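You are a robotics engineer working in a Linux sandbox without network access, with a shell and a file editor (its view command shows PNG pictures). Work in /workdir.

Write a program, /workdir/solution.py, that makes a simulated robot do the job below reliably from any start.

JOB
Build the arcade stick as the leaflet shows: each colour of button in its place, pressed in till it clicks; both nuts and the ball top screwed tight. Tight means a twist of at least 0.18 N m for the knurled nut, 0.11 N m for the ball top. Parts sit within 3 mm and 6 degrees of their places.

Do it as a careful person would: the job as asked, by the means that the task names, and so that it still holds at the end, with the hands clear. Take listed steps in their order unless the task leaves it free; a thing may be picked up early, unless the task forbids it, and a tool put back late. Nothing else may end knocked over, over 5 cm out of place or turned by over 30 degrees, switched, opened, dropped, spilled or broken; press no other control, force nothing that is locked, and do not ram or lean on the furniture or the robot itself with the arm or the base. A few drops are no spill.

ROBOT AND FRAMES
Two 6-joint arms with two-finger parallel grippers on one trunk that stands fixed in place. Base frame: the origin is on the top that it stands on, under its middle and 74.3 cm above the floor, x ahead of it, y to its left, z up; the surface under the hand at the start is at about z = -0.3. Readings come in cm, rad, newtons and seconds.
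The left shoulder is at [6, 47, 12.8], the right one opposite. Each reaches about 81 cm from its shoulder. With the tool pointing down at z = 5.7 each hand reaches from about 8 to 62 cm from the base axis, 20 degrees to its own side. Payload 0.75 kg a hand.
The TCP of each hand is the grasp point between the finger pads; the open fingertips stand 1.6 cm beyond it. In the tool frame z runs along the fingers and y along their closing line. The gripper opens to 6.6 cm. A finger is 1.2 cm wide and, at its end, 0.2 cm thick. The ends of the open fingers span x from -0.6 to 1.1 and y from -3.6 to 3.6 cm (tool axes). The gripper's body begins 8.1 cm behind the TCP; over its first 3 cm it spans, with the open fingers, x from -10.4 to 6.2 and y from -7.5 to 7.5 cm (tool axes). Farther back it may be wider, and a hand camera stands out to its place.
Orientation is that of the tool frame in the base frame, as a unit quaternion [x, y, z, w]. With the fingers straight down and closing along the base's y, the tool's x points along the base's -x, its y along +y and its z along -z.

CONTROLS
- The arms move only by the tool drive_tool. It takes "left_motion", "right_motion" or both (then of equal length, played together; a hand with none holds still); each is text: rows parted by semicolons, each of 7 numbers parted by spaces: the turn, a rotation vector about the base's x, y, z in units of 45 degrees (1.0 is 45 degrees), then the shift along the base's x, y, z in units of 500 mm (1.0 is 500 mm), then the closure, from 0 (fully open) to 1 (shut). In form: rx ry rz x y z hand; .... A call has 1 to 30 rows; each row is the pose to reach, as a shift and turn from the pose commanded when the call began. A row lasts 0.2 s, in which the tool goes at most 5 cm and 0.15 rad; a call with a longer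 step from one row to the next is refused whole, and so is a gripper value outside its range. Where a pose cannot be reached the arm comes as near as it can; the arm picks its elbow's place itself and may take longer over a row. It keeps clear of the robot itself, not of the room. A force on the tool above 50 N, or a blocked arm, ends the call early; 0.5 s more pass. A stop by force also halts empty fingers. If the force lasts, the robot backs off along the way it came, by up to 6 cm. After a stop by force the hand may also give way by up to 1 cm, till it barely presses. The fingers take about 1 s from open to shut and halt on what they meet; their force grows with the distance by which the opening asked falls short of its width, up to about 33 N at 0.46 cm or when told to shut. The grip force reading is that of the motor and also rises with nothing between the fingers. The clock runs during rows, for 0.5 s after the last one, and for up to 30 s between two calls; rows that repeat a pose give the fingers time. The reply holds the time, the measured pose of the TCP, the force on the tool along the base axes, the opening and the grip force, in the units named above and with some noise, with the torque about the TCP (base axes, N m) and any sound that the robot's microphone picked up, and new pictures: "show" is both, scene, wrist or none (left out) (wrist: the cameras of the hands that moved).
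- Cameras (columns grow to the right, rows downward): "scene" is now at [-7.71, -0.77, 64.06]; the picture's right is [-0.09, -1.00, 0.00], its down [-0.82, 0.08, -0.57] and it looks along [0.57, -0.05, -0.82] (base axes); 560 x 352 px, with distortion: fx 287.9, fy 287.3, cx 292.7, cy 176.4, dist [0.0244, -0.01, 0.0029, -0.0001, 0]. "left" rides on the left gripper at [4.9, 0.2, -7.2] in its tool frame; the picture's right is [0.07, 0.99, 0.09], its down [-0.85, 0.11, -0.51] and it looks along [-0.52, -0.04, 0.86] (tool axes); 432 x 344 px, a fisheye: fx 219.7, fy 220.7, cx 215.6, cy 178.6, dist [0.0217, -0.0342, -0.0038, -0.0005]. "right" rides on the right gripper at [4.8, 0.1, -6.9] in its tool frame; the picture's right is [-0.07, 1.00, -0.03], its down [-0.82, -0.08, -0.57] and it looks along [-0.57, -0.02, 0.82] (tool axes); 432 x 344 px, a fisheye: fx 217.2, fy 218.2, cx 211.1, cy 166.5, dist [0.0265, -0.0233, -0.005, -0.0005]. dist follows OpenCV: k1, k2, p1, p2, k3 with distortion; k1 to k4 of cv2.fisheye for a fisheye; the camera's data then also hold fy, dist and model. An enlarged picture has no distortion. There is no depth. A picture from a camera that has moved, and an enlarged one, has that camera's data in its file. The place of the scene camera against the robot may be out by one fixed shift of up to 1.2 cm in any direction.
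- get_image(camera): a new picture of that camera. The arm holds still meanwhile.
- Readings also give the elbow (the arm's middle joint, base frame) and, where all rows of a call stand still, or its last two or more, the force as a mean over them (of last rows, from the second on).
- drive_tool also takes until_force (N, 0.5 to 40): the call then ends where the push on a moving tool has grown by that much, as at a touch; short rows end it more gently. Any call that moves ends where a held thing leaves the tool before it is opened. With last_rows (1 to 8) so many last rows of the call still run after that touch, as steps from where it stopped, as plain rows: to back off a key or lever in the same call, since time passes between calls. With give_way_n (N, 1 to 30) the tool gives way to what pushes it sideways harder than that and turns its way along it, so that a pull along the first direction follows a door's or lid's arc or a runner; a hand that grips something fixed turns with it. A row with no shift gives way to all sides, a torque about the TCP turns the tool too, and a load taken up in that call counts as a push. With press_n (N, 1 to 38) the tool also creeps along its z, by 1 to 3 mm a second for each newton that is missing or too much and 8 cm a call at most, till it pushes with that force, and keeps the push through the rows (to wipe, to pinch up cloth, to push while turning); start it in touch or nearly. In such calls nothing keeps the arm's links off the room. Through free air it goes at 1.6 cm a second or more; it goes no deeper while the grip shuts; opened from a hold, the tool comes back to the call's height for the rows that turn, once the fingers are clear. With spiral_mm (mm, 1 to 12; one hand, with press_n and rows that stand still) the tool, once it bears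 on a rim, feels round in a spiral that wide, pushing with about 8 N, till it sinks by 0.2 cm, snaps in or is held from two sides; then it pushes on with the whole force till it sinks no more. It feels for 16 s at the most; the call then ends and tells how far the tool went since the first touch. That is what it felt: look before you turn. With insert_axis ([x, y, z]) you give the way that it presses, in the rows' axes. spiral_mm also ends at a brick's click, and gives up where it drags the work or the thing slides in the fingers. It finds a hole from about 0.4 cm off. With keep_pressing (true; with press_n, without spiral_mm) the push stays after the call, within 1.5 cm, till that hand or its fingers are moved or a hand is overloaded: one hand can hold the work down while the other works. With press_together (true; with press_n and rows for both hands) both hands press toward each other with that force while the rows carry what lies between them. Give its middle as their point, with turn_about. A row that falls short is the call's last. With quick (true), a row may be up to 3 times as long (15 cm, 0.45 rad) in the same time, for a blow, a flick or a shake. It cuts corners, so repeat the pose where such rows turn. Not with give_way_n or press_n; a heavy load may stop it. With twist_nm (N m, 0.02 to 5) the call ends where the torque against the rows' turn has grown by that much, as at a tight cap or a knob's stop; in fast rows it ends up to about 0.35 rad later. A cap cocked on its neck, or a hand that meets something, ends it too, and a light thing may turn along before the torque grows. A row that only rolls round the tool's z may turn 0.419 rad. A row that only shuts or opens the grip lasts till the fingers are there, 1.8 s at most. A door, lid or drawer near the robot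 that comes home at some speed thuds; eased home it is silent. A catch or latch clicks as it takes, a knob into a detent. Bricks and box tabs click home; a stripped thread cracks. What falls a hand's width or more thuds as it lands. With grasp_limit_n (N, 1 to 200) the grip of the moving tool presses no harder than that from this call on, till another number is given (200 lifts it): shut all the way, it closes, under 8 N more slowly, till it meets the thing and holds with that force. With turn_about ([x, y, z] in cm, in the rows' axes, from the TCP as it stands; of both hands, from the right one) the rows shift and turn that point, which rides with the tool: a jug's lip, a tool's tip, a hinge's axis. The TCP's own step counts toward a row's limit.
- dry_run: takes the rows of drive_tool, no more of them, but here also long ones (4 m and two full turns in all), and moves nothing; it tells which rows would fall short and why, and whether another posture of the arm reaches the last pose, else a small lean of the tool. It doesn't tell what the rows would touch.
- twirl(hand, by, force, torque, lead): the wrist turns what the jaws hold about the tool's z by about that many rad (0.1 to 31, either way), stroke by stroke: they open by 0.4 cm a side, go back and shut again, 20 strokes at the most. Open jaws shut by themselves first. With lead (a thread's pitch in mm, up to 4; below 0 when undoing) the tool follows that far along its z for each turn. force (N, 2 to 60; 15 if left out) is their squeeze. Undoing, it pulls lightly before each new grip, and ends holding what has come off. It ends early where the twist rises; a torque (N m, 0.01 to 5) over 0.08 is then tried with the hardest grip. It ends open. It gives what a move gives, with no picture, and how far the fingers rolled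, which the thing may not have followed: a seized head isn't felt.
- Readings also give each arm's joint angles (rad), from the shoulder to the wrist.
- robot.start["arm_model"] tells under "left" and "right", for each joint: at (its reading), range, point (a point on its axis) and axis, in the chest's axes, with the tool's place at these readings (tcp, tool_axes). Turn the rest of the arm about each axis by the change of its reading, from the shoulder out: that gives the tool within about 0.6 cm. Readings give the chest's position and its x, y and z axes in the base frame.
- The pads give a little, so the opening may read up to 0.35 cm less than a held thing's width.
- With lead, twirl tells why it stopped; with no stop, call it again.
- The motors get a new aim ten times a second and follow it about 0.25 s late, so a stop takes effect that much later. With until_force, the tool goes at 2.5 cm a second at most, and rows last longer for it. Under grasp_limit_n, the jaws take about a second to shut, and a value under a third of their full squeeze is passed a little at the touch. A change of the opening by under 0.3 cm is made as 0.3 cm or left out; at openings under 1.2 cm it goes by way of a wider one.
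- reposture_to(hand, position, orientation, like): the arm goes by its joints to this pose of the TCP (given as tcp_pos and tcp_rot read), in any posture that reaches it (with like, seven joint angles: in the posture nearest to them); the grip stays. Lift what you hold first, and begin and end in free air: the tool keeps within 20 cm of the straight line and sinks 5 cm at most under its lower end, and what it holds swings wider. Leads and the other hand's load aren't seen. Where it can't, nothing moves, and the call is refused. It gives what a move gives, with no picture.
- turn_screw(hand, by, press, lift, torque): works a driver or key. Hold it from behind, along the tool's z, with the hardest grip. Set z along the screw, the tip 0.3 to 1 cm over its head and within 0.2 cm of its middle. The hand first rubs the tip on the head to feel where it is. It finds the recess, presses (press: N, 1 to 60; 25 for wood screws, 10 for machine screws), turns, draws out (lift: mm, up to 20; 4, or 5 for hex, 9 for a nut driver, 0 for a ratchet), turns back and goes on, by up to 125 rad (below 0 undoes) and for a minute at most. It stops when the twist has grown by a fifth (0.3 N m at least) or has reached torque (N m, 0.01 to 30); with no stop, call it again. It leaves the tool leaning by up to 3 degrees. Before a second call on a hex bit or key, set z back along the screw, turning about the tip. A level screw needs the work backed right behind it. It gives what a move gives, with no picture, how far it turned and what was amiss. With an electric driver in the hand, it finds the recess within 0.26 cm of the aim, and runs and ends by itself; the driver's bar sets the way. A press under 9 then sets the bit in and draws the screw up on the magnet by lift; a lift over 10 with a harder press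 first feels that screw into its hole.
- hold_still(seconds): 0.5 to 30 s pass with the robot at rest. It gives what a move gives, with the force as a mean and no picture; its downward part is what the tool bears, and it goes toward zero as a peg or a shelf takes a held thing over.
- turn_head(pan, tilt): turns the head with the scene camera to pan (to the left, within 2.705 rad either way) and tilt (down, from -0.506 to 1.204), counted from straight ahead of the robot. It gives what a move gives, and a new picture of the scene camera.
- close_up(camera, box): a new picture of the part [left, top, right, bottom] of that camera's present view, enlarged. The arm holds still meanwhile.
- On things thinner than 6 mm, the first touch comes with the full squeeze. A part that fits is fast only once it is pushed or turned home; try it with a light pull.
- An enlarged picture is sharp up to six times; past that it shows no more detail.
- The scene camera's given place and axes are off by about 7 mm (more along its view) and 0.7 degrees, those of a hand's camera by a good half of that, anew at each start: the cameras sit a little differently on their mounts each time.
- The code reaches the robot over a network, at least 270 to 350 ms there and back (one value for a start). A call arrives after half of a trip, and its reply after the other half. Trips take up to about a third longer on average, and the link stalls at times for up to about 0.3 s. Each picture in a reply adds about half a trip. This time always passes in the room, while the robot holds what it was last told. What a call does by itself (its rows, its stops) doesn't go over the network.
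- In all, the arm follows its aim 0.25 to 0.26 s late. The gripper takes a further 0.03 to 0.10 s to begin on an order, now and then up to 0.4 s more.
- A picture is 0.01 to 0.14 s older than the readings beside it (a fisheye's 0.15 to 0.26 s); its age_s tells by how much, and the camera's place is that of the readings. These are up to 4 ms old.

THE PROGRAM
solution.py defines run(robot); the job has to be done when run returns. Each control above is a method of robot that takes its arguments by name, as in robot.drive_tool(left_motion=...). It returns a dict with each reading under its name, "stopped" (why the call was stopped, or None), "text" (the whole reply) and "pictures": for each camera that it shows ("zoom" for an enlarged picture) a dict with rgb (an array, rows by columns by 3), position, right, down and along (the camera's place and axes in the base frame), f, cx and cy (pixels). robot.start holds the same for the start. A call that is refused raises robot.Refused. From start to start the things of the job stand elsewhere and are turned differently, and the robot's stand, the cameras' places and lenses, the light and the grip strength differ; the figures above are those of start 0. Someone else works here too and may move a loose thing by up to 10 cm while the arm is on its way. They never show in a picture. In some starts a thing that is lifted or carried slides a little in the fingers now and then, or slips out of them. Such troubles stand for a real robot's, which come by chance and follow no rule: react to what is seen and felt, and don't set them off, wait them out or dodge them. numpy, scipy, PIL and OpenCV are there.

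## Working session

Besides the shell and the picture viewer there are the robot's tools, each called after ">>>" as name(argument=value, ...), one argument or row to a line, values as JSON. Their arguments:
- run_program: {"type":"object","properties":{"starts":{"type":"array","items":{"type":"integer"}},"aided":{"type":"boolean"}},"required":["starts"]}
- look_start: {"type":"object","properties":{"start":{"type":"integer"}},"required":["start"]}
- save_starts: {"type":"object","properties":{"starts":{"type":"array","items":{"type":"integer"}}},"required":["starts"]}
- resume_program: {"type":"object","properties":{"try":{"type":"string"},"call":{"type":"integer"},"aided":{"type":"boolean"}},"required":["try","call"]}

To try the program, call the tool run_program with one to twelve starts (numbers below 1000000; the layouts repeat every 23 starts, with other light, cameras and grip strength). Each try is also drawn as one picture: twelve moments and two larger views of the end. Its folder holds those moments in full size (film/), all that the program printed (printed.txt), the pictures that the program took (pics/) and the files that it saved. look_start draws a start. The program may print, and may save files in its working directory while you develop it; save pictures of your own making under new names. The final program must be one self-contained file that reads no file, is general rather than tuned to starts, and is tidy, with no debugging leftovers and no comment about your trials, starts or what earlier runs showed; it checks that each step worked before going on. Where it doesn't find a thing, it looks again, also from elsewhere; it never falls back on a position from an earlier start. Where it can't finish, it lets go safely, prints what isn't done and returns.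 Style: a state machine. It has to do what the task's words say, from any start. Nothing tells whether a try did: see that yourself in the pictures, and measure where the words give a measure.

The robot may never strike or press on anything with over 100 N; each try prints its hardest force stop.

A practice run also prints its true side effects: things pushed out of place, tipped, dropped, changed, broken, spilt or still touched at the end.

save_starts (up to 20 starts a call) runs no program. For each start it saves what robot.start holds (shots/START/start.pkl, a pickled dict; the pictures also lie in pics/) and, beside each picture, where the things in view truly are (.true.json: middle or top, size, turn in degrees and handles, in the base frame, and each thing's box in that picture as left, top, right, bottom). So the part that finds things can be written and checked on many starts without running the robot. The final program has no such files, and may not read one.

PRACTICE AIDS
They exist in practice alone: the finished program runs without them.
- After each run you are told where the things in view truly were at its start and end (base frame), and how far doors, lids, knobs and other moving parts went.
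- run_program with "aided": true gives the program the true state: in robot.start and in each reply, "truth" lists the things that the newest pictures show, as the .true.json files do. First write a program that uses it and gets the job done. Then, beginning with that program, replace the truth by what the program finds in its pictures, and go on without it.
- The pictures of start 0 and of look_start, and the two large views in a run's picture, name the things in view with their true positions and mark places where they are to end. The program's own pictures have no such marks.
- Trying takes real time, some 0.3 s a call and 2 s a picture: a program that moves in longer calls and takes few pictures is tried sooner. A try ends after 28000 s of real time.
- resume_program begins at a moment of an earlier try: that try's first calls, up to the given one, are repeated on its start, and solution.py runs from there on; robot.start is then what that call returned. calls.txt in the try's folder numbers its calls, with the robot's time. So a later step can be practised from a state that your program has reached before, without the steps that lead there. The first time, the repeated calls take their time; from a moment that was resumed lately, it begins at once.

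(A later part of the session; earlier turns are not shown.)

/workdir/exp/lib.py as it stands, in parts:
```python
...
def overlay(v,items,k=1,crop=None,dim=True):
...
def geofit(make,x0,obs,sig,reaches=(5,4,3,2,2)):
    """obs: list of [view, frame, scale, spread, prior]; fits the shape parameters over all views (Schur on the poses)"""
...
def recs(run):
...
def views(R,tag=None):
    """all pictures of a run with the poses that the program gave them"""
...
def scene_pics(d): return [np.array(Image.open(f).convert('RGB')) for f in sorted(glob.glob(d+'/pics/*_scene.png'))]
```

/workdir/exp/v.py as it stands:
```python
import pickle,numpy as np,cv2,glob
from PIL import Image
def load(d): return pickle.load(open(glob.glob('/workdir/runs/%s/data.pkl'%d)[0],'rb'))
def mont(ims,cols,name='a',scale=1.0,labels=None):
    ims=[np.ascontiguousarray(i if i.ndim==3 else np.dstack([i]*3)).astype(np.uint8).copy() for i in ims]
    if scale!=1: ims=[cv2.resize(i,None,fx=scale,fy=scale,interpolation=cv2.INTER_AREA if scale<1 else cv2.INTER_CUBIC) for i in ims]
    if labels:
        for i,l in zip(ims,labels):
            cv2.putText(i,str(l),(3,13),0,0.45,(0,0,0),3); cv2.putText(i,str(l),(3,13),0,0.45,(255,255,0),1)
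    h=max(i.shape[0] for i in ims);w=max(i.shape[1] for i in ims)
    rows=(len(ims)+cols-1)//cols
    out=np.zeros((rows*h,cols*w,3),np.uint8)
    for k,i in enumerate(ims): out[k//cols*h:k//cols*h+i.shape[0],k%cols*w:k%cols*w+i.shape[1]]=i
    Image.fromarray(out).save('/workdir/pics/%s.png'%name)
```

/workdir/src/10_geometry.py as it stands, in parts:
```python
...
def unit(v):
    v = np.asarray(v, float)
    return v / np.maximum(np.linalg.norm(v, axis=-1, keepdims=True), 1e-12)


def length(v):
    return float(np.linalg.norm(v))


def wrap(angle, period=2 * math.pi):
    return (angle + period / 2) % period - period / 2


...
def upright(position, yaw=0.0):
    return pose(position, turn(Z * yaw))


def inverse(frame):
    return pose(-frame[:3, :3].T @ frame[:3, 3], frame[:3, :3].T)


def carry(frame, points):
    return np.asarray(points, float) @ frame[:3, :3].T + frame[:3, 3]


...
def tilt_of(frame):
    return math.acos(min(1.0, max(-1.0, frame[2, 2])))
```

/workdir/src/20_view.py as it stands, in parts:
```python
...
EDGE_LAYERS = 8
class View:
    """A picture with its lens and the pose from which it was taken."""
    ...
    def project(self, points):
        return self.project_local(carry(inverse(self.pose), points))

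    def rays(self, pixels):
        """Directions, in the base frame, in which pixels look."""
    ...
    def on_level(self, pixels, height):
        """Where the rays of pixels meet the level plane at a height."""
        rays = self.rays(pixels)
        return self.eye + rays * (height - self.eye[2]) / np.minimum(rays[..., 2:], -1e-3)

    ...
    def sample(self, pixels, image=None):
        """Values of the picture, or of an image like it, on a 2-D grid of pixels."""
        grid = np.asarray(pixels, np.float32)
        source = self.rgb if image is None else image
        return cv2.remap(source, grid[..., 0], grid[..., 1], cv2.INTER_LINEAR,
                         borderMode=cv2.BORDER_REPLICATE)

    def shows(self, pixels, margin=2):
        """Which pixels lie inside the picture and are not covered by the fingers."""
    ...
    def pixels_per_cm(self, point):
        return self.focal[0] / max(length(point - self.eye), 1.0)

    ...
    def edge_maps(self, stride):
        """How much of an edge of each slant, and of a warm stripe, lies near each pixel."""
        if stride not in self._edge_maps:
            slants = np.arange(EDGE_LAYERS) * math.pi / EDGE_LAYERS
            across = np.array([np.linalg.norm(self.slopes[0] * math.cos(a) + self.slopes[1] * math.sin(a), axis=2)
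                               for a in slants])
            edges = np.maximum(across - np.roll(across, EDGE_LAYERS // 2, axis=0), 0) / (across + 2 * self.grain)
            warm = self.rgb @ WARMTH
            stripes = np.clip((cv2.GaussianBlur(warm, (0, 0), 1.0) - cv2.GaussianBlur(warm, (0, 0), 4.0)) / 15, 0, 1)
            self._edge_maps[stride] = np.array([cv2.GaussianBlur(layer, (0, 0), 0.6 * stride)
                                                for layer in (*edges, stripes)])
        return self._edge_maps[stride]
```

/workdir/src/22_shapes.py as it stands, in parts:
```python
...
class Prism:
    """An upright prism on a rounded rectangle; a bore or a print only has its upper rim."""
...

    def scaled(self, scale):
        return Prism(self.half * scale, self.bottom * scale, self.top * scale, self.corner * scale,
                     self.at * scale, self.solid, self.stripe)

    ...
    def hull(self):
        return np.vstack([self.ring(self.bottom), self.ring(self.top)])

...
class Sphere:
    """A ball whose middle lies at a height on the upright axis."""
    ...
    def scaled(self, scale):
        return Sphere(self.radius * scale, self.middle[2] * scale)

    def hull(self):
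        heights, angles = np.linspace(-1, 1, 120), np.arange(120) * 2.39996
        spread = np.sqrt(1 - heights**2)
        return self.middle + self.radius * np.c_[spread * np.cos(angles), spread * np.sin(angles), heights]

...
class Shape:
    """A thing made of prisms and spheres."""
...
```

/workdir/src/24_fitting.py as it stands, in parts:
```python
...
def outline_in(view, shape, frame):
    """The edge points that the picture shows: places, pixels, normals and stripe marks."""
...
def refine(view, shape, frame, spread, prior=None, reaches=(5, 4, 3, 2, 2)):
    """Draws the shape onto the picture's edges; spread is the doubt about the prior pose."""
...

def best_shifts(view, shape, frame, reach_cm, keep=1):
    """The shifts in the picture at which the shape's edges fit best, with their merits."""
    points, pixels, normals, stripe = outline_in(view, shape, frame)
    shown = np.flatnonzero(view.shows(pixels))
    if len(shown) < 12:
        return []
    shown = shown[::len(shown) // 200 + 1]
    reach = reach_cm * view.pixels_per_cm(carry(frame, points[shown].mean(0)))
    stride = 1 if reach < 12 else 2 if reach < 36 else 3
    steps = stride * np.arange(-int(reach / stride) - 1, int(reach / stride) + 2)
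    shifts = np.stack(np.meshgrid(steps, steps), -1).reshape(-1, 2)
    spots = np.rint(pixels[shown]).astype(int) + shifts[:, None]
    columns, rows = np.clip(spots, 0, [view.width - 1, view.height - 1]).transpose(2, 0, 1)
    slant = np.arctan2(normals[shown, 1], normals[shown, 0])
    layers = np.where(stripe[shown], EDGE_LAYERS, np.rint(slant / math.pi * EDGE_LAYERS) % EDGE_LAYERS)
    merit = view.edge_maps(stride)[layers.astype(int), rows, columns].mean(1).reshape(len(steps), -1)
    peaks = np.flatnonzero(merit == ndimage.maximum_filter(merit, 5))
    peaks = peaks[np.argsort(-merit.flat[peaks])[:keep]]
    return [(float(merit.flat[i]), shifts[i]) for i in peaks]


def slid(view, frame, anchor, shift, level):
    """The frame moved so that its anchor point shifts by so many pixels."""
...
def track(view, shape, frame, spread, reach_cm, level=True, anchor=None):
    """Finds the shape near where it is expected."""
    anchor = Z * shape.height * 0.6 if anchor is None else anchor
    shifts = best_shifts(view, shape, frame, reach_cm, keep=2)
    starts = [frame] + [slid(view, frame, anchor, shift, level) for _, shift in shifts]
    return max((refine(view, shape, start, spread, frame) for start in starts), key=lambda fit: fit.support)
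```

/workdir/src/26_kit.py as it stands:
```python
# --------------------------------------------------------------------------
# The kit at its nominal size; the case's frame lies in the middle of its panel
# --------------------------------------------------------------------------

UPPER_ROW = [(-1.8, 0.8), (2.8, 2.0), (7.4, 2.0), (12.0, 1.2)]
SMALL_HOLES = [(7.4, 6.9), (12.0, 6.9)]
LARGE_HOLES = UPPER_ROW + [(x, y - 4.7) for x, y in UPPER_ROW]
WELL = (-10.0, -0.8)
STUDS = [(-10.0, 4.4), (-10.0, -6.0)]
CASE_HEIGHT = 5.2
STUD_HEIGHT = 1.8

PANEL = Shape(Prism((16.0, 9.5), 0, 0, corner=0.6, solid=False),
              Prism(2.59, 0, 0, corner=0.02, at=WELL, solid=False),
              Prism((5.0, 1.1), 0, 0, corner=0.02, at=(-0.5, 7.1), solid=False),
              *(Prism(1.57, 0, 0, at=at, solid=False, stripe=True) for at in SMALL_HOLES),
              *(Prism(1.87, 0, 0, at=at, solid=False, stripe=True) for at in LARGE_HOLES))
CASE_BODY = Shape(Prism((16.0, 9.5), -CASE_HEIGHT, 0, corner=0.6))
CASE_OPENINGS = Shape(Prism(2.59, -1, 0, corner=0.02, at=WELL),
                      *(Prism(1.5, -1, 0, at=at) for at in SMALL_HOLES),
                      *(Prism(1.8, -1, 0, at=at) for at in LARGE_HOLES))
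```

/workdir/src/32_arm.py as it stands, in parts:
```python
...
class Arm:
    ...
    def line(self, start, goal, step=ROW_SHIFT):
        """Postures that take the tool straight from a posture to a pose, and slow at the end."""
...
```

View /workdir/pics/a.png

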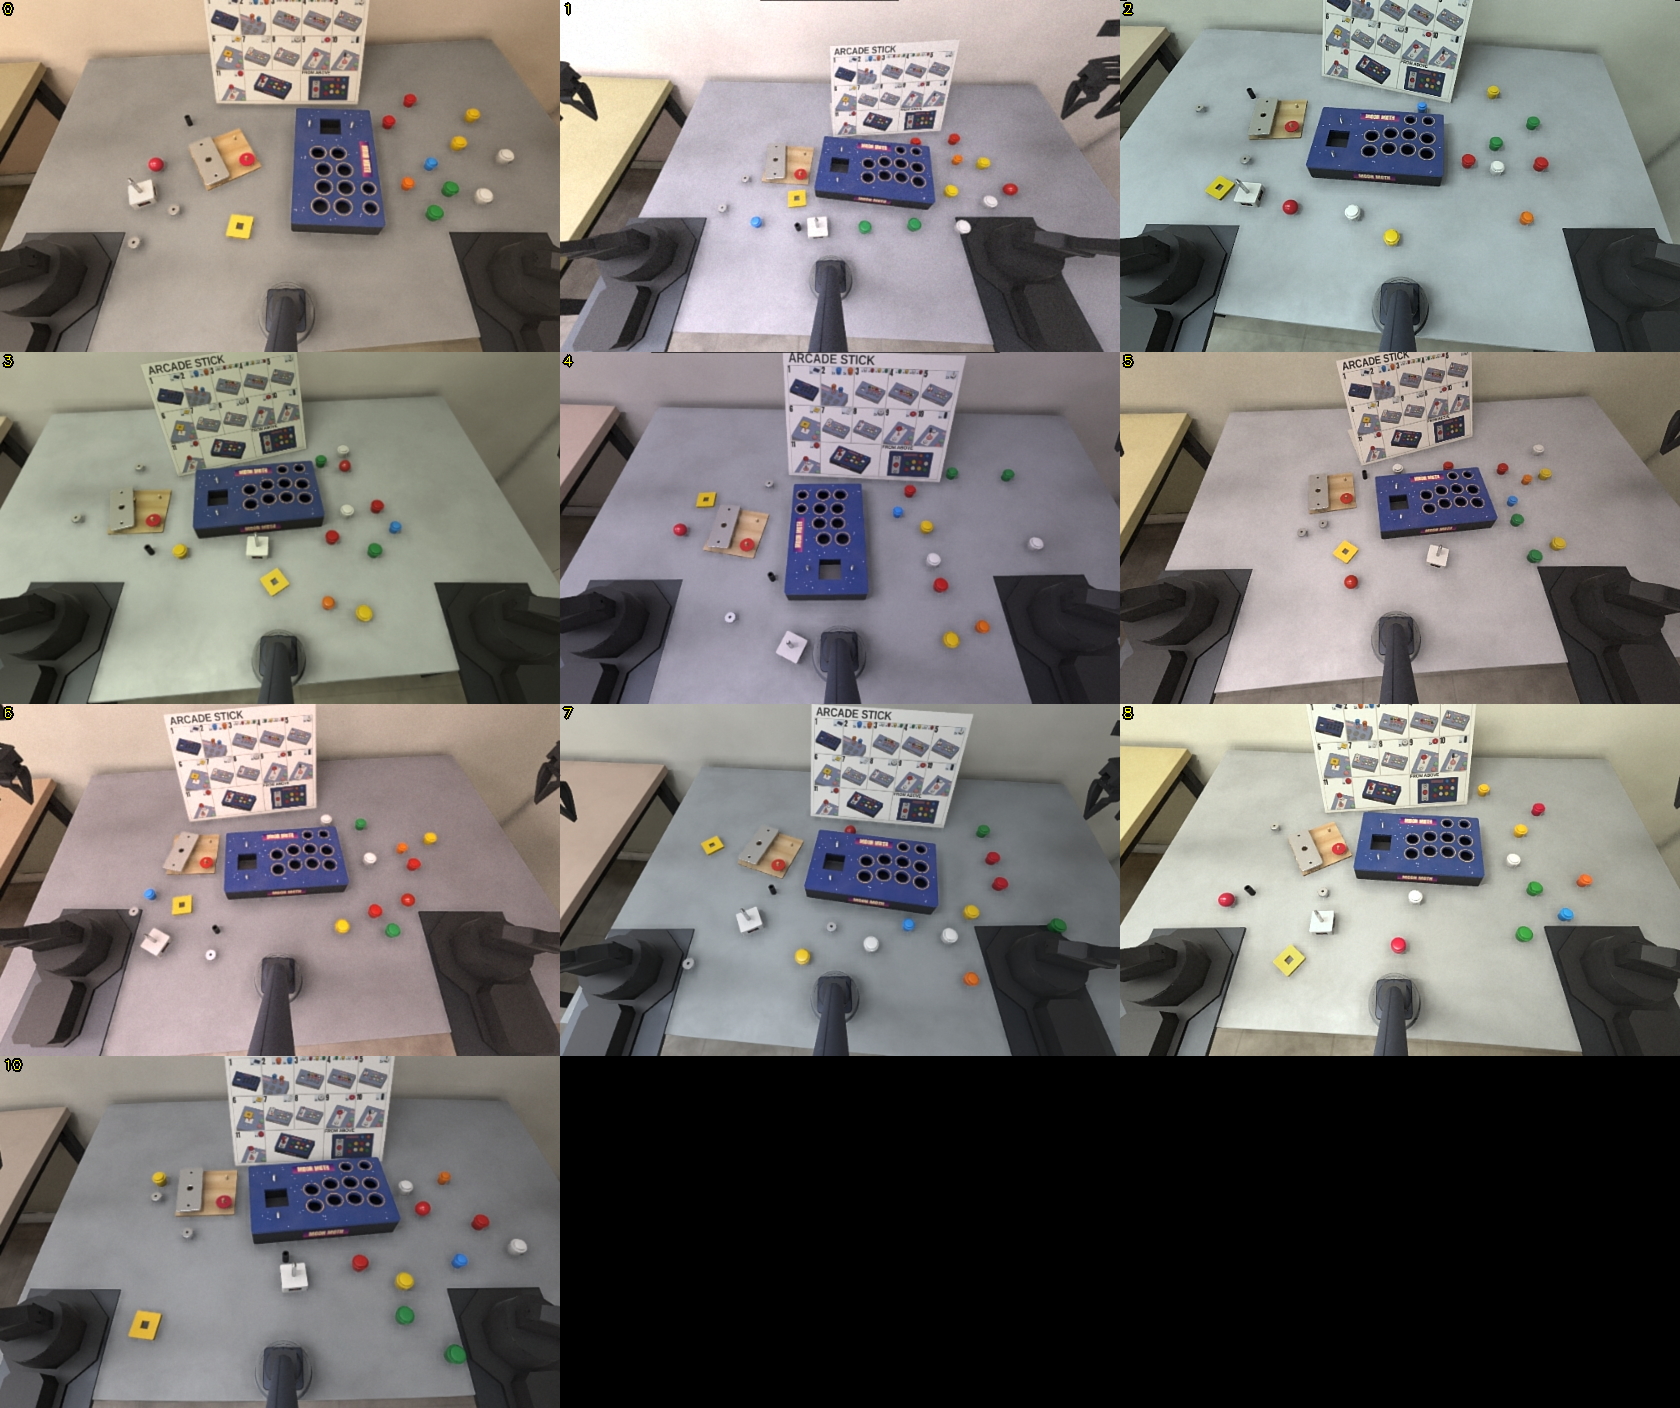

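```bash
cd /workdir/exp && cat > g10.py <<'EOF'
from lib import *
def part_views(name,runs=('010_start9',)+tuple('011_start%d'%k for k in (0,1,2,3,4,5,6,7,8,10))):
    out=[]
    for run in runs:
        R=recs(run); cal=[r for r in R if r['kind']=='cal'][0]; parts={r['n']:r['th'] for r in R if r['kind']=='part'}
        case=[r for r in R if r['kind']=='call' and r['tag']=='scene'][0]['truth'][0]; s=case['size'][0]/32
        true=upright([*case['centre'][:2],case['foot_top_z'][0]+5.2*s],np.radians(case['yaw'])); C=cal['case']@inverse(true)
        for v in views(R,'W '+name):
            th=parts[v.n]; v.scale=cal['scale']; v.run=run; v.table=cal['case'][2,3]-5.2*v.scale
            v.frame=C@upright([*th['centre'][:2],th['foot_top_z'][0]],np.radians(th['yaw'])); v.lean=math.pi-tilt_of(v.tool); out.append(v)
    return out
EOF
python3 - <<'EOF'
from g10 import *
V=[v for v in part_views('large',('011_start0','011_start1','011_start3','011_start5')) if v.lean>.3][:10]
V+=[v for v in part_views('joy',('011_start0','011_start2','011_start3','011_start5','011_start7','011_start8')) if v.lean>.3][:2]
ims=[]
for v in V:
    c=v.project(carry(v.frame,Z*(1.5 if 'large' in v.tag else 4))); r=int(v.pixels_per_cm(v.frame[:3,3])*(3 if 'large' in v.tag else 7))
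    ims.append(cv2.resize(cv2.getRectSubPix(v.rgb,(2*r,2*r),tuple(map(float,c))),(300,300),interpolation=cv2.INTER_CUBIC).clip(0,255))
mont(ims,6)
EOF
```

```text
(no output)
```

View /workdir/pics/a.png

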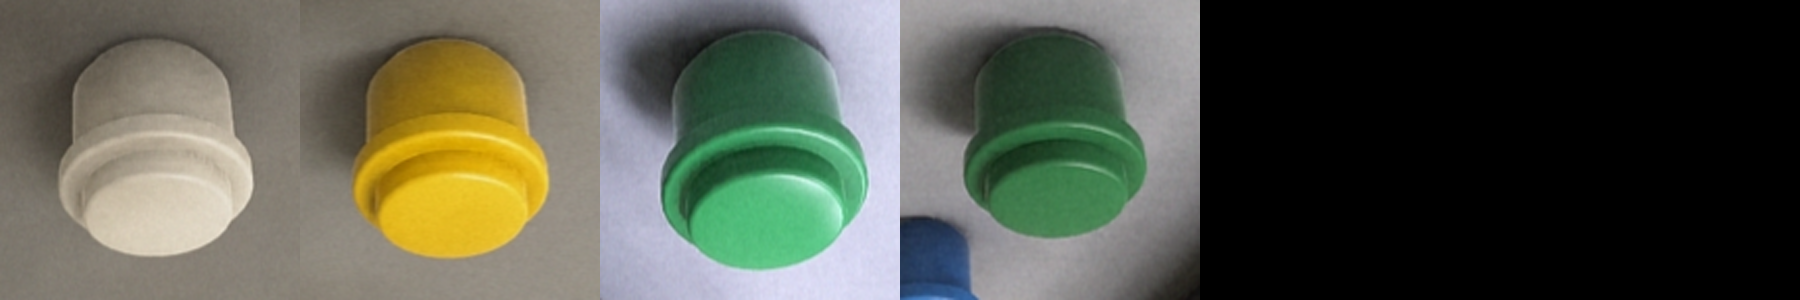

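```bash
cd /workdir/exp && cat > g11.py <<'EOF'
from g10 import *
M={
'large':(lambda x:Shape(Prism(x[0],x[5],x[1]),Prism(x[2],x[1],x[3]),Prism(x[4],x[3],x[6])),[1.45,2.0,1.7,2.4,1.3,0.03,3.0]),
'joy':(lambda x:Shape(Prism(x[0],0,x[1],corner=x[2]),Prism(x[3],x[1],x[4]),Prism(x[5],x[4],x[6])),[2.5,3.2,.35,.45,7.3,.3,8.3]),
'square':(lambda x:Shape(Prism(x[0],0,x[1],corner=x[2]),Prism(x[3],0,x[1],corner=.02,solid=False)),[2.5,.8,.35,.8]),
'mount':(lambda x:Shape(Prism((x[0],x[1]),0,x[2],corner=x[3]),Prism(x[4],0,x[2],solid=False),Prism(x[5],0,x[2],at=(0,5.2),solid=False),Prism(x[5],0,x[2],at=(0,-5.2),solid=False)),[2.9,6.7,.5,.6,.8,.4]),
'dust':(lambda x:Shape(Prism(x[0],0,x[1]),Prism(x[2],0,x[1],solid=False)),[1.85,.3,.5]),
'shaft':(lambda x:Shape(Prism(x[0],0,x[1]),Prism(x[2],0,x[1],solid=False)),[.72,3,.5]),
'knurl':(lambda x:Shape(Prism(x[0],x[3],x[1]),Prism(x[2],0,x[1],solid=False)),[1.2,1.4,.3,.3]),
'ball':(lambda x:Shape(Sphere(x[0],x[1])),[1.7,1.56]),
}
ims=[]
for name in sys.argv[1:]:
    make,x0=M[name]; V=part_views(name); V=[v for v in V if v.lean>.3][:10]+[v for v in V if v.lean<.3][:12]; obs=[]
    sym=name in('large','dust','shaft','knurl','ball'); spread=[.6,.6,.06,.005,.005,1e-4 if sym else .05]
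    for v in V:
        fr=v.frame.copy()
        if name not in('mount','dust'): fr[2,3]=v.table
        else: fr[2,3]=v.table+v.scale*(1.6 if name=='mount' else 1.4)
        f=track(v,make(x0).scaled(v.scale),fr,spread,.8); v._edge_maps.clear()
        if f.support>.25: obs.append([v,f.frame,v.scale,spread,fr])
    x,sd=geofit(make,np.array(x0),obs,.15,(8,6,5,4,3,2,2))
    fits=[refine(o[0],make(x).scaled(o[2]),o[1],spread,o[4]) for o in obs]
    print(name,len(V),len(obs),x.round(3),sd.round(3)); print('   sup',np.array([f.support for f in fits]).round(2)); print('   err',np.array([length((f.frame[:3,3]-o[4][:3,3])[:2]) for f,o in zip(fits,obs)]).round(2))
    for i in (0,-1): ims.append(overlay(obs[i][0],[(make(x).scaled(obs[i][2]),fits[i].frame)],3,300))
mont(ims,6)
EOF
python3 g11.py large joy square mount dust shaft knurl ball
```

```text
large 22 22 [1.41 1.92 1.68 2.3  1.28 0.16 2.81] [0.01 0.06 0.01 0.05 0.01 0.07 0.05]
   sup [0.85 0.88 0.79 0.8  0.81 0.87 0.79 0.78 0.79 0.83 0.88 0.91 0.89 0.92 0.8  0.83 0.88 0.88 0.89 0.91 0.89 0.88]
   err [0.19 0.16 0.23 0.1  0.04 0.08 0.13 0.06 0.04 0.16 0.19 0.21 0.28 0.21 0.19 0.3  0.39 0.1  0.28 0.13 0.07 0.03]
joy 12 12 [2.54 2.48 0.32 0.45 6.31 0.29 7.32] [0.   0.01 0.01 0.   0.02 0.   0.02]
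   sup [0.85 0.47 0.79 0.76 0.83 0.84 0.81 0.86 0.81 0.82 0.84 0.84]
   err [0.31 0.29 0.32 0.11 0.38 0.24 0.16 0.2  0.17 0.54 0.24 0.32]
square 14 14 [2.5  0.73 0.32 0.75] [0.   0.   0.01 0.  ]
   sup [0.98 0.96 0.99 0.99 1.   0.89 0.99 0.99 1.   1.   0.92 0.89 1.   1.  ]
   err [0.25 0.37 0.08 0.16 0.22 0.1  0.4  0.27 0.19 0.59 0.06 0.08 0.26 0.53]
mount 11 11 [2.89 6.68 0.42 0.62 0.79 0.37] [0.   0.01 0.01 0.01 0.   0.  ]
   sup [0.99 0.96 0.88 0.97 1.   0.92 0.94 0.95 0.83 0.92 0.98]
   err [0.24 0.14 0.15 0.18 0.07 0.61 0.11 0.46 0.05 0.16 0.22]
dust 11 11 [1.89 0.29 0.5 ] [0.   0.01 0.  ]
   sup [0.93 0.87 0.84 0.88 0.91 0.92 0.84 0.9  0.94 0.92 0.93]
   err [0.2  0.12 0.08 0.38 0.1  0.39 0.01 0.14 0.63 0.21 0.32]
shaft 10 10 [0.74 2.98 0.49] [0.   0.01 0.  ]
   sup [0.97 0.9  0.95 0.92 0.84 1.   0.91 0.97 0.96 0.94]
   err [0.37 0.14 0.33 0.38 0.13 0.27 0.17 0.59 0.33 0.22]
knurl 18 18 [1.23 1.24 0.33 0.33] [0.01 0.07 0.   0.08]
   sup [0.78 0.79 0.72 0.79 0.65 0.7  0.94 0.86 0.79 0.84 0.82 0.83 0.87 0.84 0.77 0.86 0.8  0.87]
   err [0.21 0.2  0.17 0.56 0.44 0.61 0.15 0.13 0.88 0.73 0.2  0.21 0.56 0.04 0.03 0.24 0.43 0.28]
ball 9 8 [1.72 1.55] [0.02 0.13]
   sup [0.97 0.97 0.92 0.95 1.   0.92 1.   1.  ]
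   err [0.33 0.24 0.55 0.73 0.04 0.37 0.35 0.28]
```

View /workdir/pics/a.png

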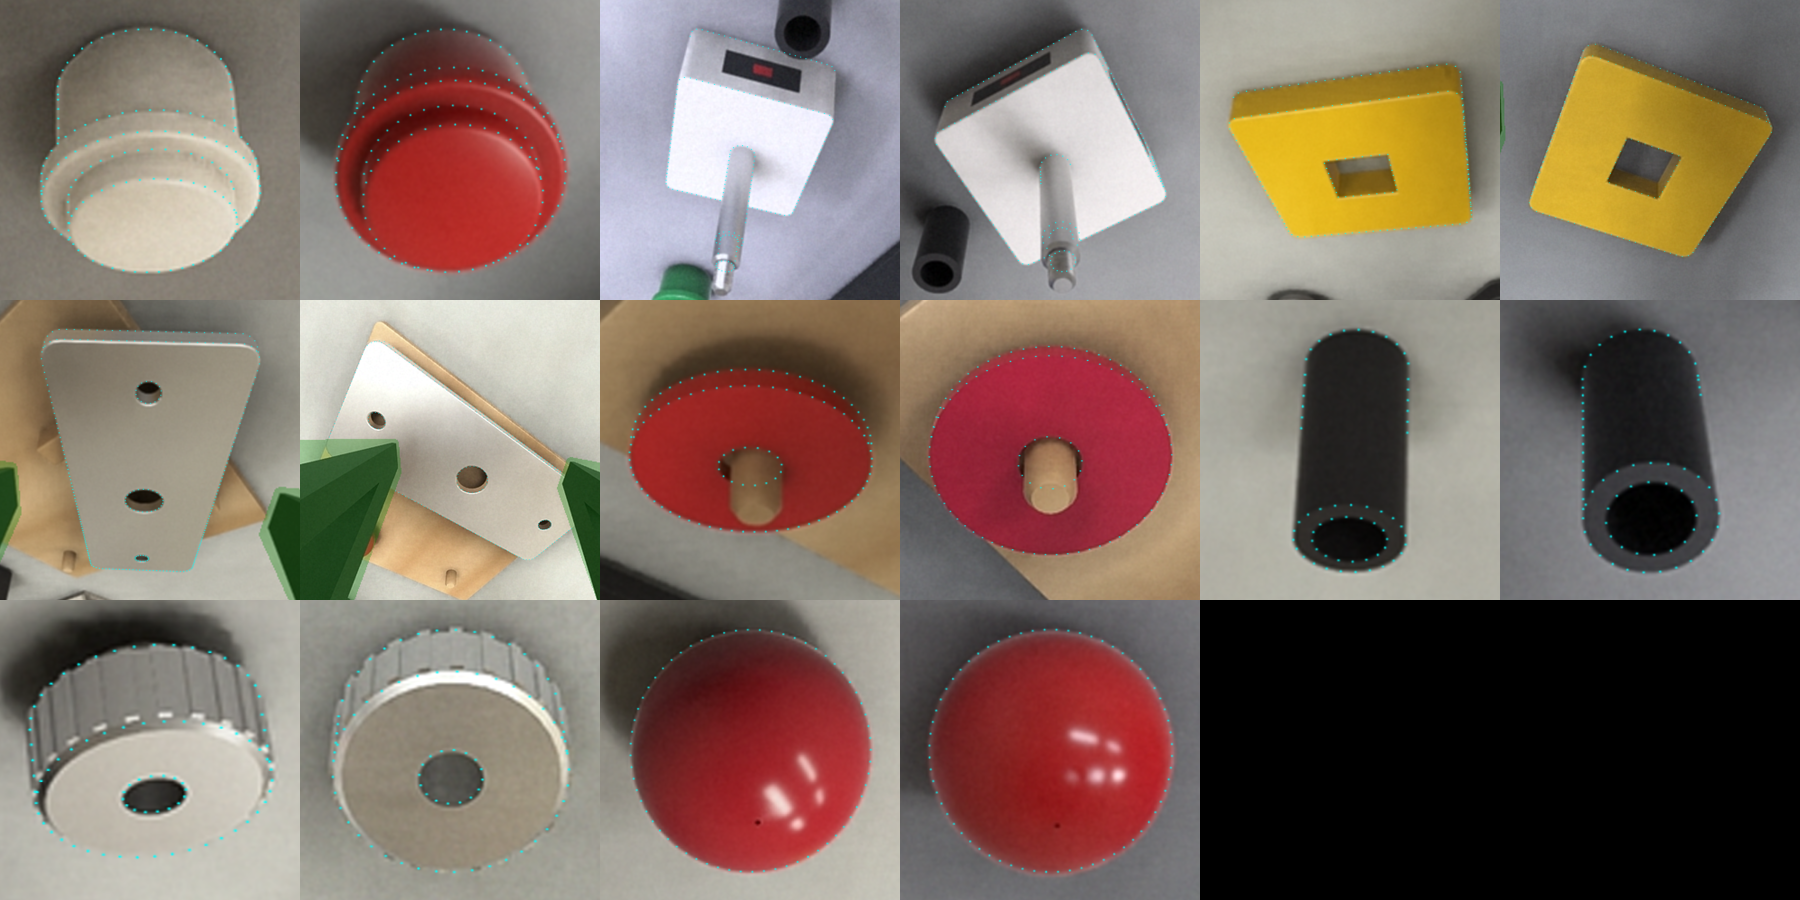

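```bash
cd /workdir
cd exp && python3 - <<'EOF'
from lib import *
ims=[]
for k in (1,3,6,7):
    R=recs('011_start%d'%k); v=views(R,'leaf')[0]
    im=v.rgb[:300,100:520].copy()
    ims.append(im)
mont(ims,2,'a',2)
EOF
```

```text
(no output)
```

View /workdir/pics/a.png

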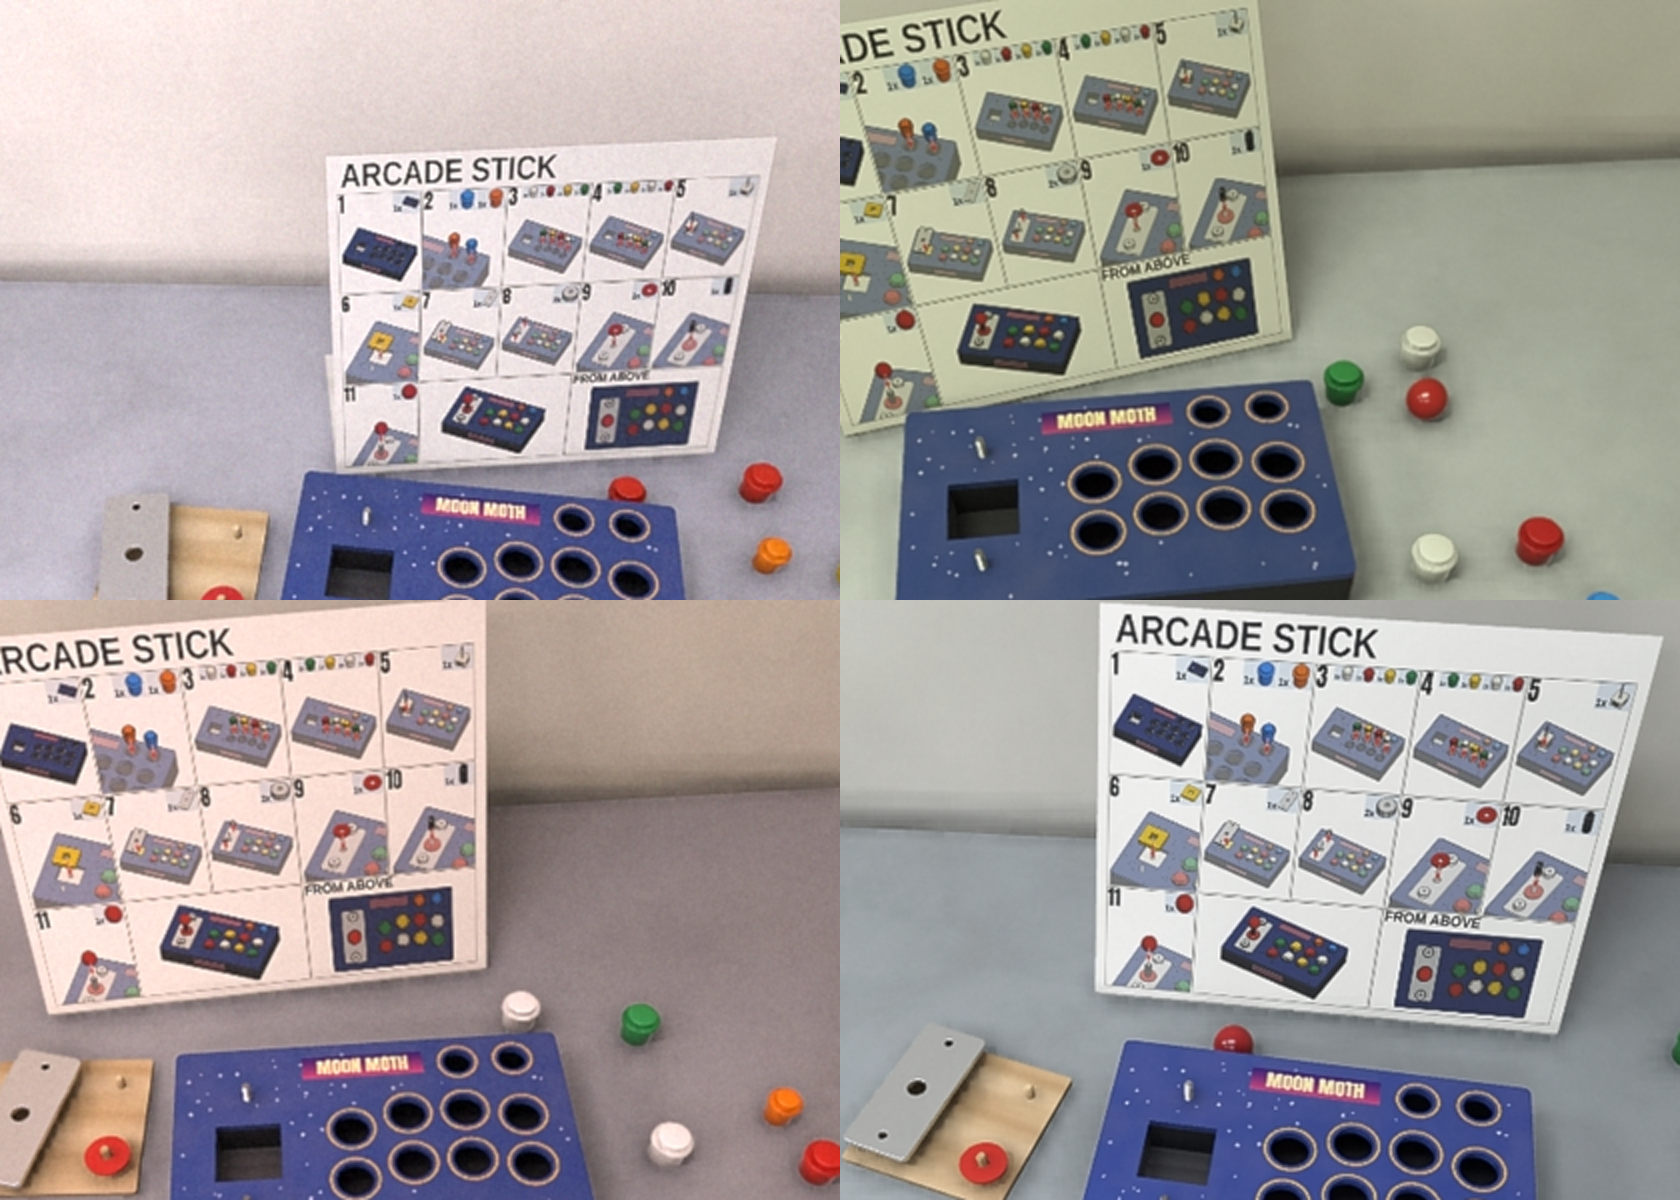

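```bash
cd /workdir/exp && python3 - <<'EOF'
from lib import *
D={1:((0,0),[(326,156),(778,137),(716,452),(336,470)],[(592,387),(698,381),(690,444),(586,449)]),
7:((840,600),[(1100,603),(1664,637),(1559,1033),(1095,991)],[(1409,929),(1544,939),(1526,1017),(1397,1005)]),
6:((0,600),[None,None,(486,967),(49,1014)],[(329,897),(454,885),(455,958),(335,971)])}
for k,(o,S,P) in D.items():
    R=recs('011_start%d'%k); v=views(R,'leaf')[0]; cal=[r for r in R if r['kind']=='cal'][0]; z=cal['case'][2,3]-5.2*cal['scale']
    f=lambda p:(np.array(p,float)-o)/2+[100,0]-.25
    br,bl=v.on_level(f(S[2]),z),v.on_level(f(S[3]),z); u=unit(br-bl); back=np.cross(Z,u)
    if S[0]:
        r=least_squares(lambda x:(v.project(np.array([bl,br])+x[0]*(Z*math.cos(x[1])+back*math.sin(x[1])))-f(S[:2])).ravel(),[28,.3]); h,lean=r.x
    up=Z*math.cos(lean)+back*math.sin(lean); n=np.cross(u,up); rays=v.rays(f(P)); pts=v.eye+rays*((br-v.eye)@n/(rays@n))[:,None]
    print(k,cal['scale'],br,bl,length(br-bl),h,np.degrees(lean),r.fun); print(((pts-br)@np.array([u,up]).T).ravel())
EOF
```

```text
1 1.0671400281463599 [ 50.58 -40.96  -0.62] [48.47 -1.19 -0.62] 39.82689685811632 28.161421061073096 31.11066616073886 [ 0.17 -0.58  0.    0.58]
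[-14.     7.28  -3.29   7.4   -2.94   0.99 -13.85   0.98]
7 1.0734213406893125 [ 50.91 -35.91  -0.24] [56.64  8.37 -0.24] 44.64928944633812 31.73308041144593 30.532177225507198 [-0.05  0.08 -0.02 -0.08]
[-15.55   8.31  -3.46   8.42  -3.36   1.23 -15.44   1.27]
6 1.0006368560687704 [ 54.03 -12.06  -0.69] [47.98 29.54 -0.69] 42.04609761055213 31.73308041144593 30.532177225507198 [-0.05  0.08 -0.02 -0.08]
[-14.64   8.03  -2.98   7.97  -3.03   1.2  -14.69   1.18]
```

```bash
cd /workdir/exp && cat > g12.py <<'EOF'
from g10 import *
rows=[]
for name,h in (('large',3),('ball',2.5),('square',.8),('dust',.3),('shaft',1.5),('knurl',1.4),('joy',2.5),('mount',.5)):
  for v in part_views(name):
    r={'large':.8,'ball':.8,'square':1.7,'dust':1.3,'shaft':.3,'knurl':.8,'joy':1.8,'mount':2}[name]
    a=np.linspace(0,6.28,24); px=v.project(carry(v.frame,np.c_[r*np.cos(a),r*np.sin(a),h+0*a]*v.scale))
    c=np.median(v.sample(px[None])[0],0); p=v.rgb[v.clear>0]; sat=1-p.min(1)/(p.max(1)+1); p=p[(sat<.3)&(p.max(1)>50)]
    if len(p)<500: continue
    w=np.median(p,0); hsv=cv2.cvtColor((c/w).astype('f4')[None,None],cv2.COLOR_RGB2HSV)[0,0]; hsv[0]=wrap(hsv[0]-120,360)+120
    k=name if name!='large' else 'large '+('white' if hsv[1]<.3 else 'red' if hsv[0]<20 else 'yellow' if hsv[0]<80 else 'green')
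    rows.append((k,hsv))
for k in sorted({r[0] for r in rows}):
    a=np.array([r[1] for r in rows if r[0]==k]); print(k,len(a),'H',np.percentile(a[:,0],[0,50,100]).round(),'S',np.percentile(a[:,1],[0,50,100]),'V',np.percentile(a[:,2],[0,50,100]))
EOF
python3 g12.py
```

```text
ball 9 H [-10.   1.  14.] S [0.   0.73 0.8 ] V [0.79 0.99 1.29]
dust 11 H [-10.  -1.   5.] S [0.74 0.76 0.83] V [0.92 1.   1.27]
joy 12 H [-55.  41. 155.] S [0.01 0.06 0.08] V [1.1  1.32 1.52]
knurl 20 H [ 15.  38. 255.] S [0.01 0.07 0.13] V [0.73 0.92 1.43]
large green 10 H [122. 132. 137.] S [0.47 0.56 0.58] V [0.67 0.88 1.05]
large red 20 H [-12.   1.   4.] S [0.53 0.74 0.8 ] V [0.81 1.19 1.59]
large white 15 H [ 17.  38. 288.] S [0.   0.06 0.09] V [1.08 1.37 1.72]
large yellow 19 H [46. 49. 66.] S [0.59 0.81 0.91] V [1.01 1.43 1.78]
mount 11 H [15. 36. 50.] S [0.03 0.08 0.13] V [0.78 0.9  1.17]
shaft 10 H [-35. 176. 264.] S [0.01 0.03 0.08] V [0.18 0.25 0.33]
square 14 H [45. 49. 57.] S [0.67 0.81 0.89] V [0.98 1.32 1.61]
```

```bash
cd /workdir && cat >> src/26_kit.py <<'EOF'


@dataclass(frozen=True, eq=False)
class Kind:
    """A sort of part. Its frame lies in the middle of its foot."""

    name: str
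    shape: Shape
    paints: tuple
    width: float  # between the fingers that hold it
    tips: float  # height of their tips over its foot
    period: float = 0.0  # the turn after which it looks the same; 0 if it is round


def button_shape(body):
    return Shape(Prism(body, 0.1, 2.0), Prism(body + 0.27, 2.0, 2.38), Prism(body - 0.15, 2.38, 2.95))


SMALL_BUTTON = Kind("small button", button_shape(1.12), ("orange", "blue"), 2.8, 1.3)
LARGE_BUTTON = Kind("large button", button_shape(1.42), ("red", "yellow", "green", "plain"), 3.4, 1.3)
STICK = Kind("joystick unit",
             Shape(Prism(2.54, 0, 2.48, corner=0.32), Prism(0.45, 2.48, 7.3), Prism(0.29, 7.3, 8.28)),
             ("plain",), 0.9, 4.6, math.pi / 2)
GATE = Kind("square gate", Shape(Prism(2.5, 0.03, 0.77, corner=0.32), Prism(0.75, 0, 0.78, corner=0.02, solid=False)),
            ("yellow",), 5.0, 0.3, math.pi / 2)
PLATE = Kind("mounting plate",
             Shape(Prism((2.89, 6.68), 0.04, 0.46, corner=0.62), Prism(0.79, 0, 0.47, solid=False),
                   *(Prism(0.37, 0, 0.47, at=(0, y), solid=False) for y in (5.2, -5.2))),
             ("plain",), 5.8, -0.3, math.pi)
NUT = Kind("knurled nut", Shape(Prism(1.22, 0.4, 1.35), Prism(0.33, 0, 1.39, solid=False)), ("plain",), 2.45, 0.3)
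WASHER = Kind("dust washer", Shape(Prism(1.89, 0, 0.3), Prism(0.5, 0, 0.3, solid=False)), ("red",), 3.75, -0.3)
SLEEVE = Kind("shaft sleeve", Shape(Prism(0.74, 0, 3.0), Prism(0.49, 0, 3.0, solid=False)), ("black",), 1.48, 1.0)
BALL = Kind("ball top", Shape(Sphere(1.72, 1.55)), ("red",), 3.44, 0.6)
KINDS = (SMALL_BUTTON, LARGE_BUTTON, STICK, GATE, PLATE, NUT, WASHER, SLEEVE, BALL)

# Heights over the table at which a part's foot may lie: two parts come on a wooden rest.
LEVELS = {PLATE: (1.6, 0.0), WASHER: (1.4, 0.0)}
EOF
cat > src/44_parts.py <<'EOF'
# --------------------------------------------------------------------------
# Finding loose parts
# --------------------------------------------------------------------------

PAINTS = ("other", "plain", "black", "red", "orange", "yellow", "green", "blue")
HUES = {"red": (-25, 13), "orange": (13, 36), "yellow": (38, 75), "green": (95, 175), "blue": (185, 220)}


@dataclass(eq=False)
class Part:
    """A part of the kit, and where it was last seen."""

    kind: Kind
    paint: str
    shape: Shape
    frame: np.ndarray
    merit: float = 1.0

    @property
    def spot(self):
        return self.frame[:3, 3]

    @property
    def middle(self):
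        return carry(self.frame, Z * self.shape.height / 2)


def paints_of(rgb, white):
    """The index in PAINTS for each pixel of an image, given how a plain surface looks in it."""
    hue, saturation, value = cv2.split(cv2.cvtColor((rgb / white).astype(np.float32), cv2.COLOR_RGB2HSV))
    hue = wrap(hue - 120, 360) + 120
    paints = np.where(saturation < 0.24, PAINTS.index("plain"), 0).astype(np.uint8)
    paints[value < 0.42] = PAINTS.index("black")
    for name, (low, high) in HUES.items():
        least = 0.3 if name == "green" else 0.55 if name in ("orange", "yellow") else 0.45
        paints[(hue > low) & (hue <= high) & (saturation > least) & (saturation * value > 0.13)] = PAINTS.index(name)
    return paints


def paint_map(view):
    """The paints of a picture that mostly shows the plain table."""
    smooth = cv2.GaussianBlur(view.rgb, (0, 0), 0.8)
    pixels = smooth[view.clear > 0] if view.clear.mean() > 0.05 else smooth.reshape(-1, 3)
    brightness = pixels.max(1)
    plain = (pixels.min(1) > 0.65 * brightness) & (brightness > 0.5 * np.percentile(brightness, 90))
    return paints_of(smooth, np.median(pixels[plain] if plain.any() else pixels, axis=0) + 1)


def paint_shares(view, paints, shape, frame):
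    """The share of each paint within a shape's outline."""
    inside = np.zeros_like(paints)
    for piece in shape.solids:
        cv2.fillConvexPoly(inside, cv2.convexHull(np.rint(view.project(carry(frame, piece.hull()))).astype(np.int32)), 1)
    inside = cv2.erode(inside, np.ones((3, 3), np.uint8)) & view.clear
    counts = np.bincount(paints[inside > 0], minlength=len(PAINTS))
    return dict(zip(PAINTS, counts / max(counts.sum(), 1)))


def lying_doubt(kind, aside, height):
    """The doubt about the pose of a part that stands on its foot."""
    return (aside, aside, height, 0.008, 0.008, 0.2 if kind.period else 1e-4)


def judge(view, paints, kind, shape, start):
    """The part that the picture shows near a pose, with a merit from 0 to 1."""
    fit = refine(view, shape, start, lying_doubt(kind, 1.0, 0.3), reaches=(6, 4, 3, 2, 2))
    shares = paint_shares(view, paints, shape, fit.frame)
    paint = max(kind.paints, key=shares.get)
    shown = view.shows(outline_in(view, shape, fit.frame)[1]).mean()
    return Part(kind, paint, shape, fit.frame, fit.support * min(1, shares[paint] / 0.7) ** 2 * min(1, shown / 0.6))


def find_parts(view, shapes, table, scale, spots, reach):
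    """All that looks like a part within reach of these spots on the table."""
    paints, found = paint_map(view), []
    for spot in spots:
        pixel = view.project(spot + Z)
        half = (reach + 1.5) * view.pixels_per_cm(spot)
        (left, top), (right, bottom) = np.maximum([pixel - half, pixel + half], 0).astype(int)
        window = np.s_[top:bottom, left:right]
        clear = view.clear[window] > 0
        if (view.edge_maps(1)[:EDGE_LAYERS, top:bottom, left:right].max(0)[clear] > 0.35).sum() < 20:
            continue
        present = np.bincount(paints[window][clear], minlength=len(PAINTS)) > view.pixels_per_cm(spot) ** 2
        for kind, shape in shapes.items():
            if not any(present[PAINTS.index(paint)] for paint in kind.paints):
                continue
            yaws = np.arange(0, kind.period, 0.65 / shape.radius) if kind.period else [0.0]
            anchor, starts = Z * shape.solids[0].top * 0.8, []
            for level, yaw in itertools.product(LEVELS.get(kind, (0.0,)), yaws):
                frame = upright([spot[0], spot[1], table + level * scale], yaw)
                starts += [(merit, slid(view, frame, anchor, shift, True))
                           for merit, shift in best_shifts(view, shape, frame, reach, 3, anywhere=True)]
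            starts.sort(key=lambda start: -start[0])
            found += [judge(view, paints, kind, shape, start) for merit, start in starts[:3] if merit > 0.15]
    return [part for part in found if part.merit > 0.35]


def distinct(parts):
    """Of the parts that would take up the same room, the likeliest."""
    kept = []
    for part in sorted(parts, key=lambda part: -part.merit):
        if all(length((part.spot - other.spot)[:2]) > 0.8 * (part.shape.core + other.shape.core) for other in kept):
            kept.append(part)
    return kept
EOF
python3 - <<'EOF'
import re
s=open('src/24_fitting.py').read()
s=s.replace('''def best_shifts(view, shape, frame, reach_cm, keep=1):''','''def best_shifts(view, shape, frame, reach_cm, keep=1, anywhere=False):''')
s=s.replace('''    shown = np.flatnonzero(view.shows(pixels))
    if len(shown) < 12:
        return []''','''    shown = np.flatnonzero(view.shows(pixels) | anywhere)
    if len(shown) < 12:
        return []''')
open('src/24_fitting.py','w').write(s)
s=open('src/20_view.py').read()
s=s.replace('''            self._edge_maps[stride] = np.array([cv2.GaussianBlur(layer, (0, 0), 0.6 * stride)
''','''            clear = np.pad(self.clear[1:-1, 1:-1], 1)
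            self._edge_maps[stride] = np.array([cv2.GaussianBlur(layer * clear, (0, 0), 0.6 * stride) * clear
''')
open('src/20_view.py','w').write(s)
s=open('src/22_shapes.py').read()
s=s.replace('''
    def scaled(self, scale):
        return Shape(*''','''        self.core = max(piece.half.min() for piece in pieces)

    def scaled(self, scale):
        return Shape(*''')
open('src/22_shapes.py','w').write(s)
EOF
cd exp && python3 - <<'EOF'
from lib import *
# rectified table view to measure the robot's own parts
R=recs('011_start1'); cal=[r for r in R if r['kind']=='cal'][0]; z=cal['case'][2,3]-5.2*cal['scale']
r=[r for r in R if r['kind']=='call' and r['tag']=='scene'][0]; p=dict(r['pics']['scene']); p['rgb']=scene_pics(r['dir'])[1]; v=View(p); v.pose=cal['fix']@v.told
print(v.eye)
ys=np.arange(90,-90,-.15); xs=np.arange(90,-25,-.15); Yg,Xg=np.meshgrid(ys,xs); im=v.sample(v.project(np.dstack([Xg,Yg,0*Xg+z]))).clip(0,255).astype('u1')
for y in range(-80,81,20): c=int((90-y)/.15); cv2.line(im,(c,0),(c,2000),(255,255,0),1); cv2.putText(im,str(y),(c+2,12),0,.45,(255,0,0),1)
for x in range(-20,81,20): c=int((90-x)/.15); cv2.line(im,(0,c),(2000,c),(255,255,0),1); cv2.putText(im,str(x),(2,c-2),0,.45,(255,0,0),1)
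mont([im],1)
EOF
```

```text
[-7.57 -0.46 62.83]
```

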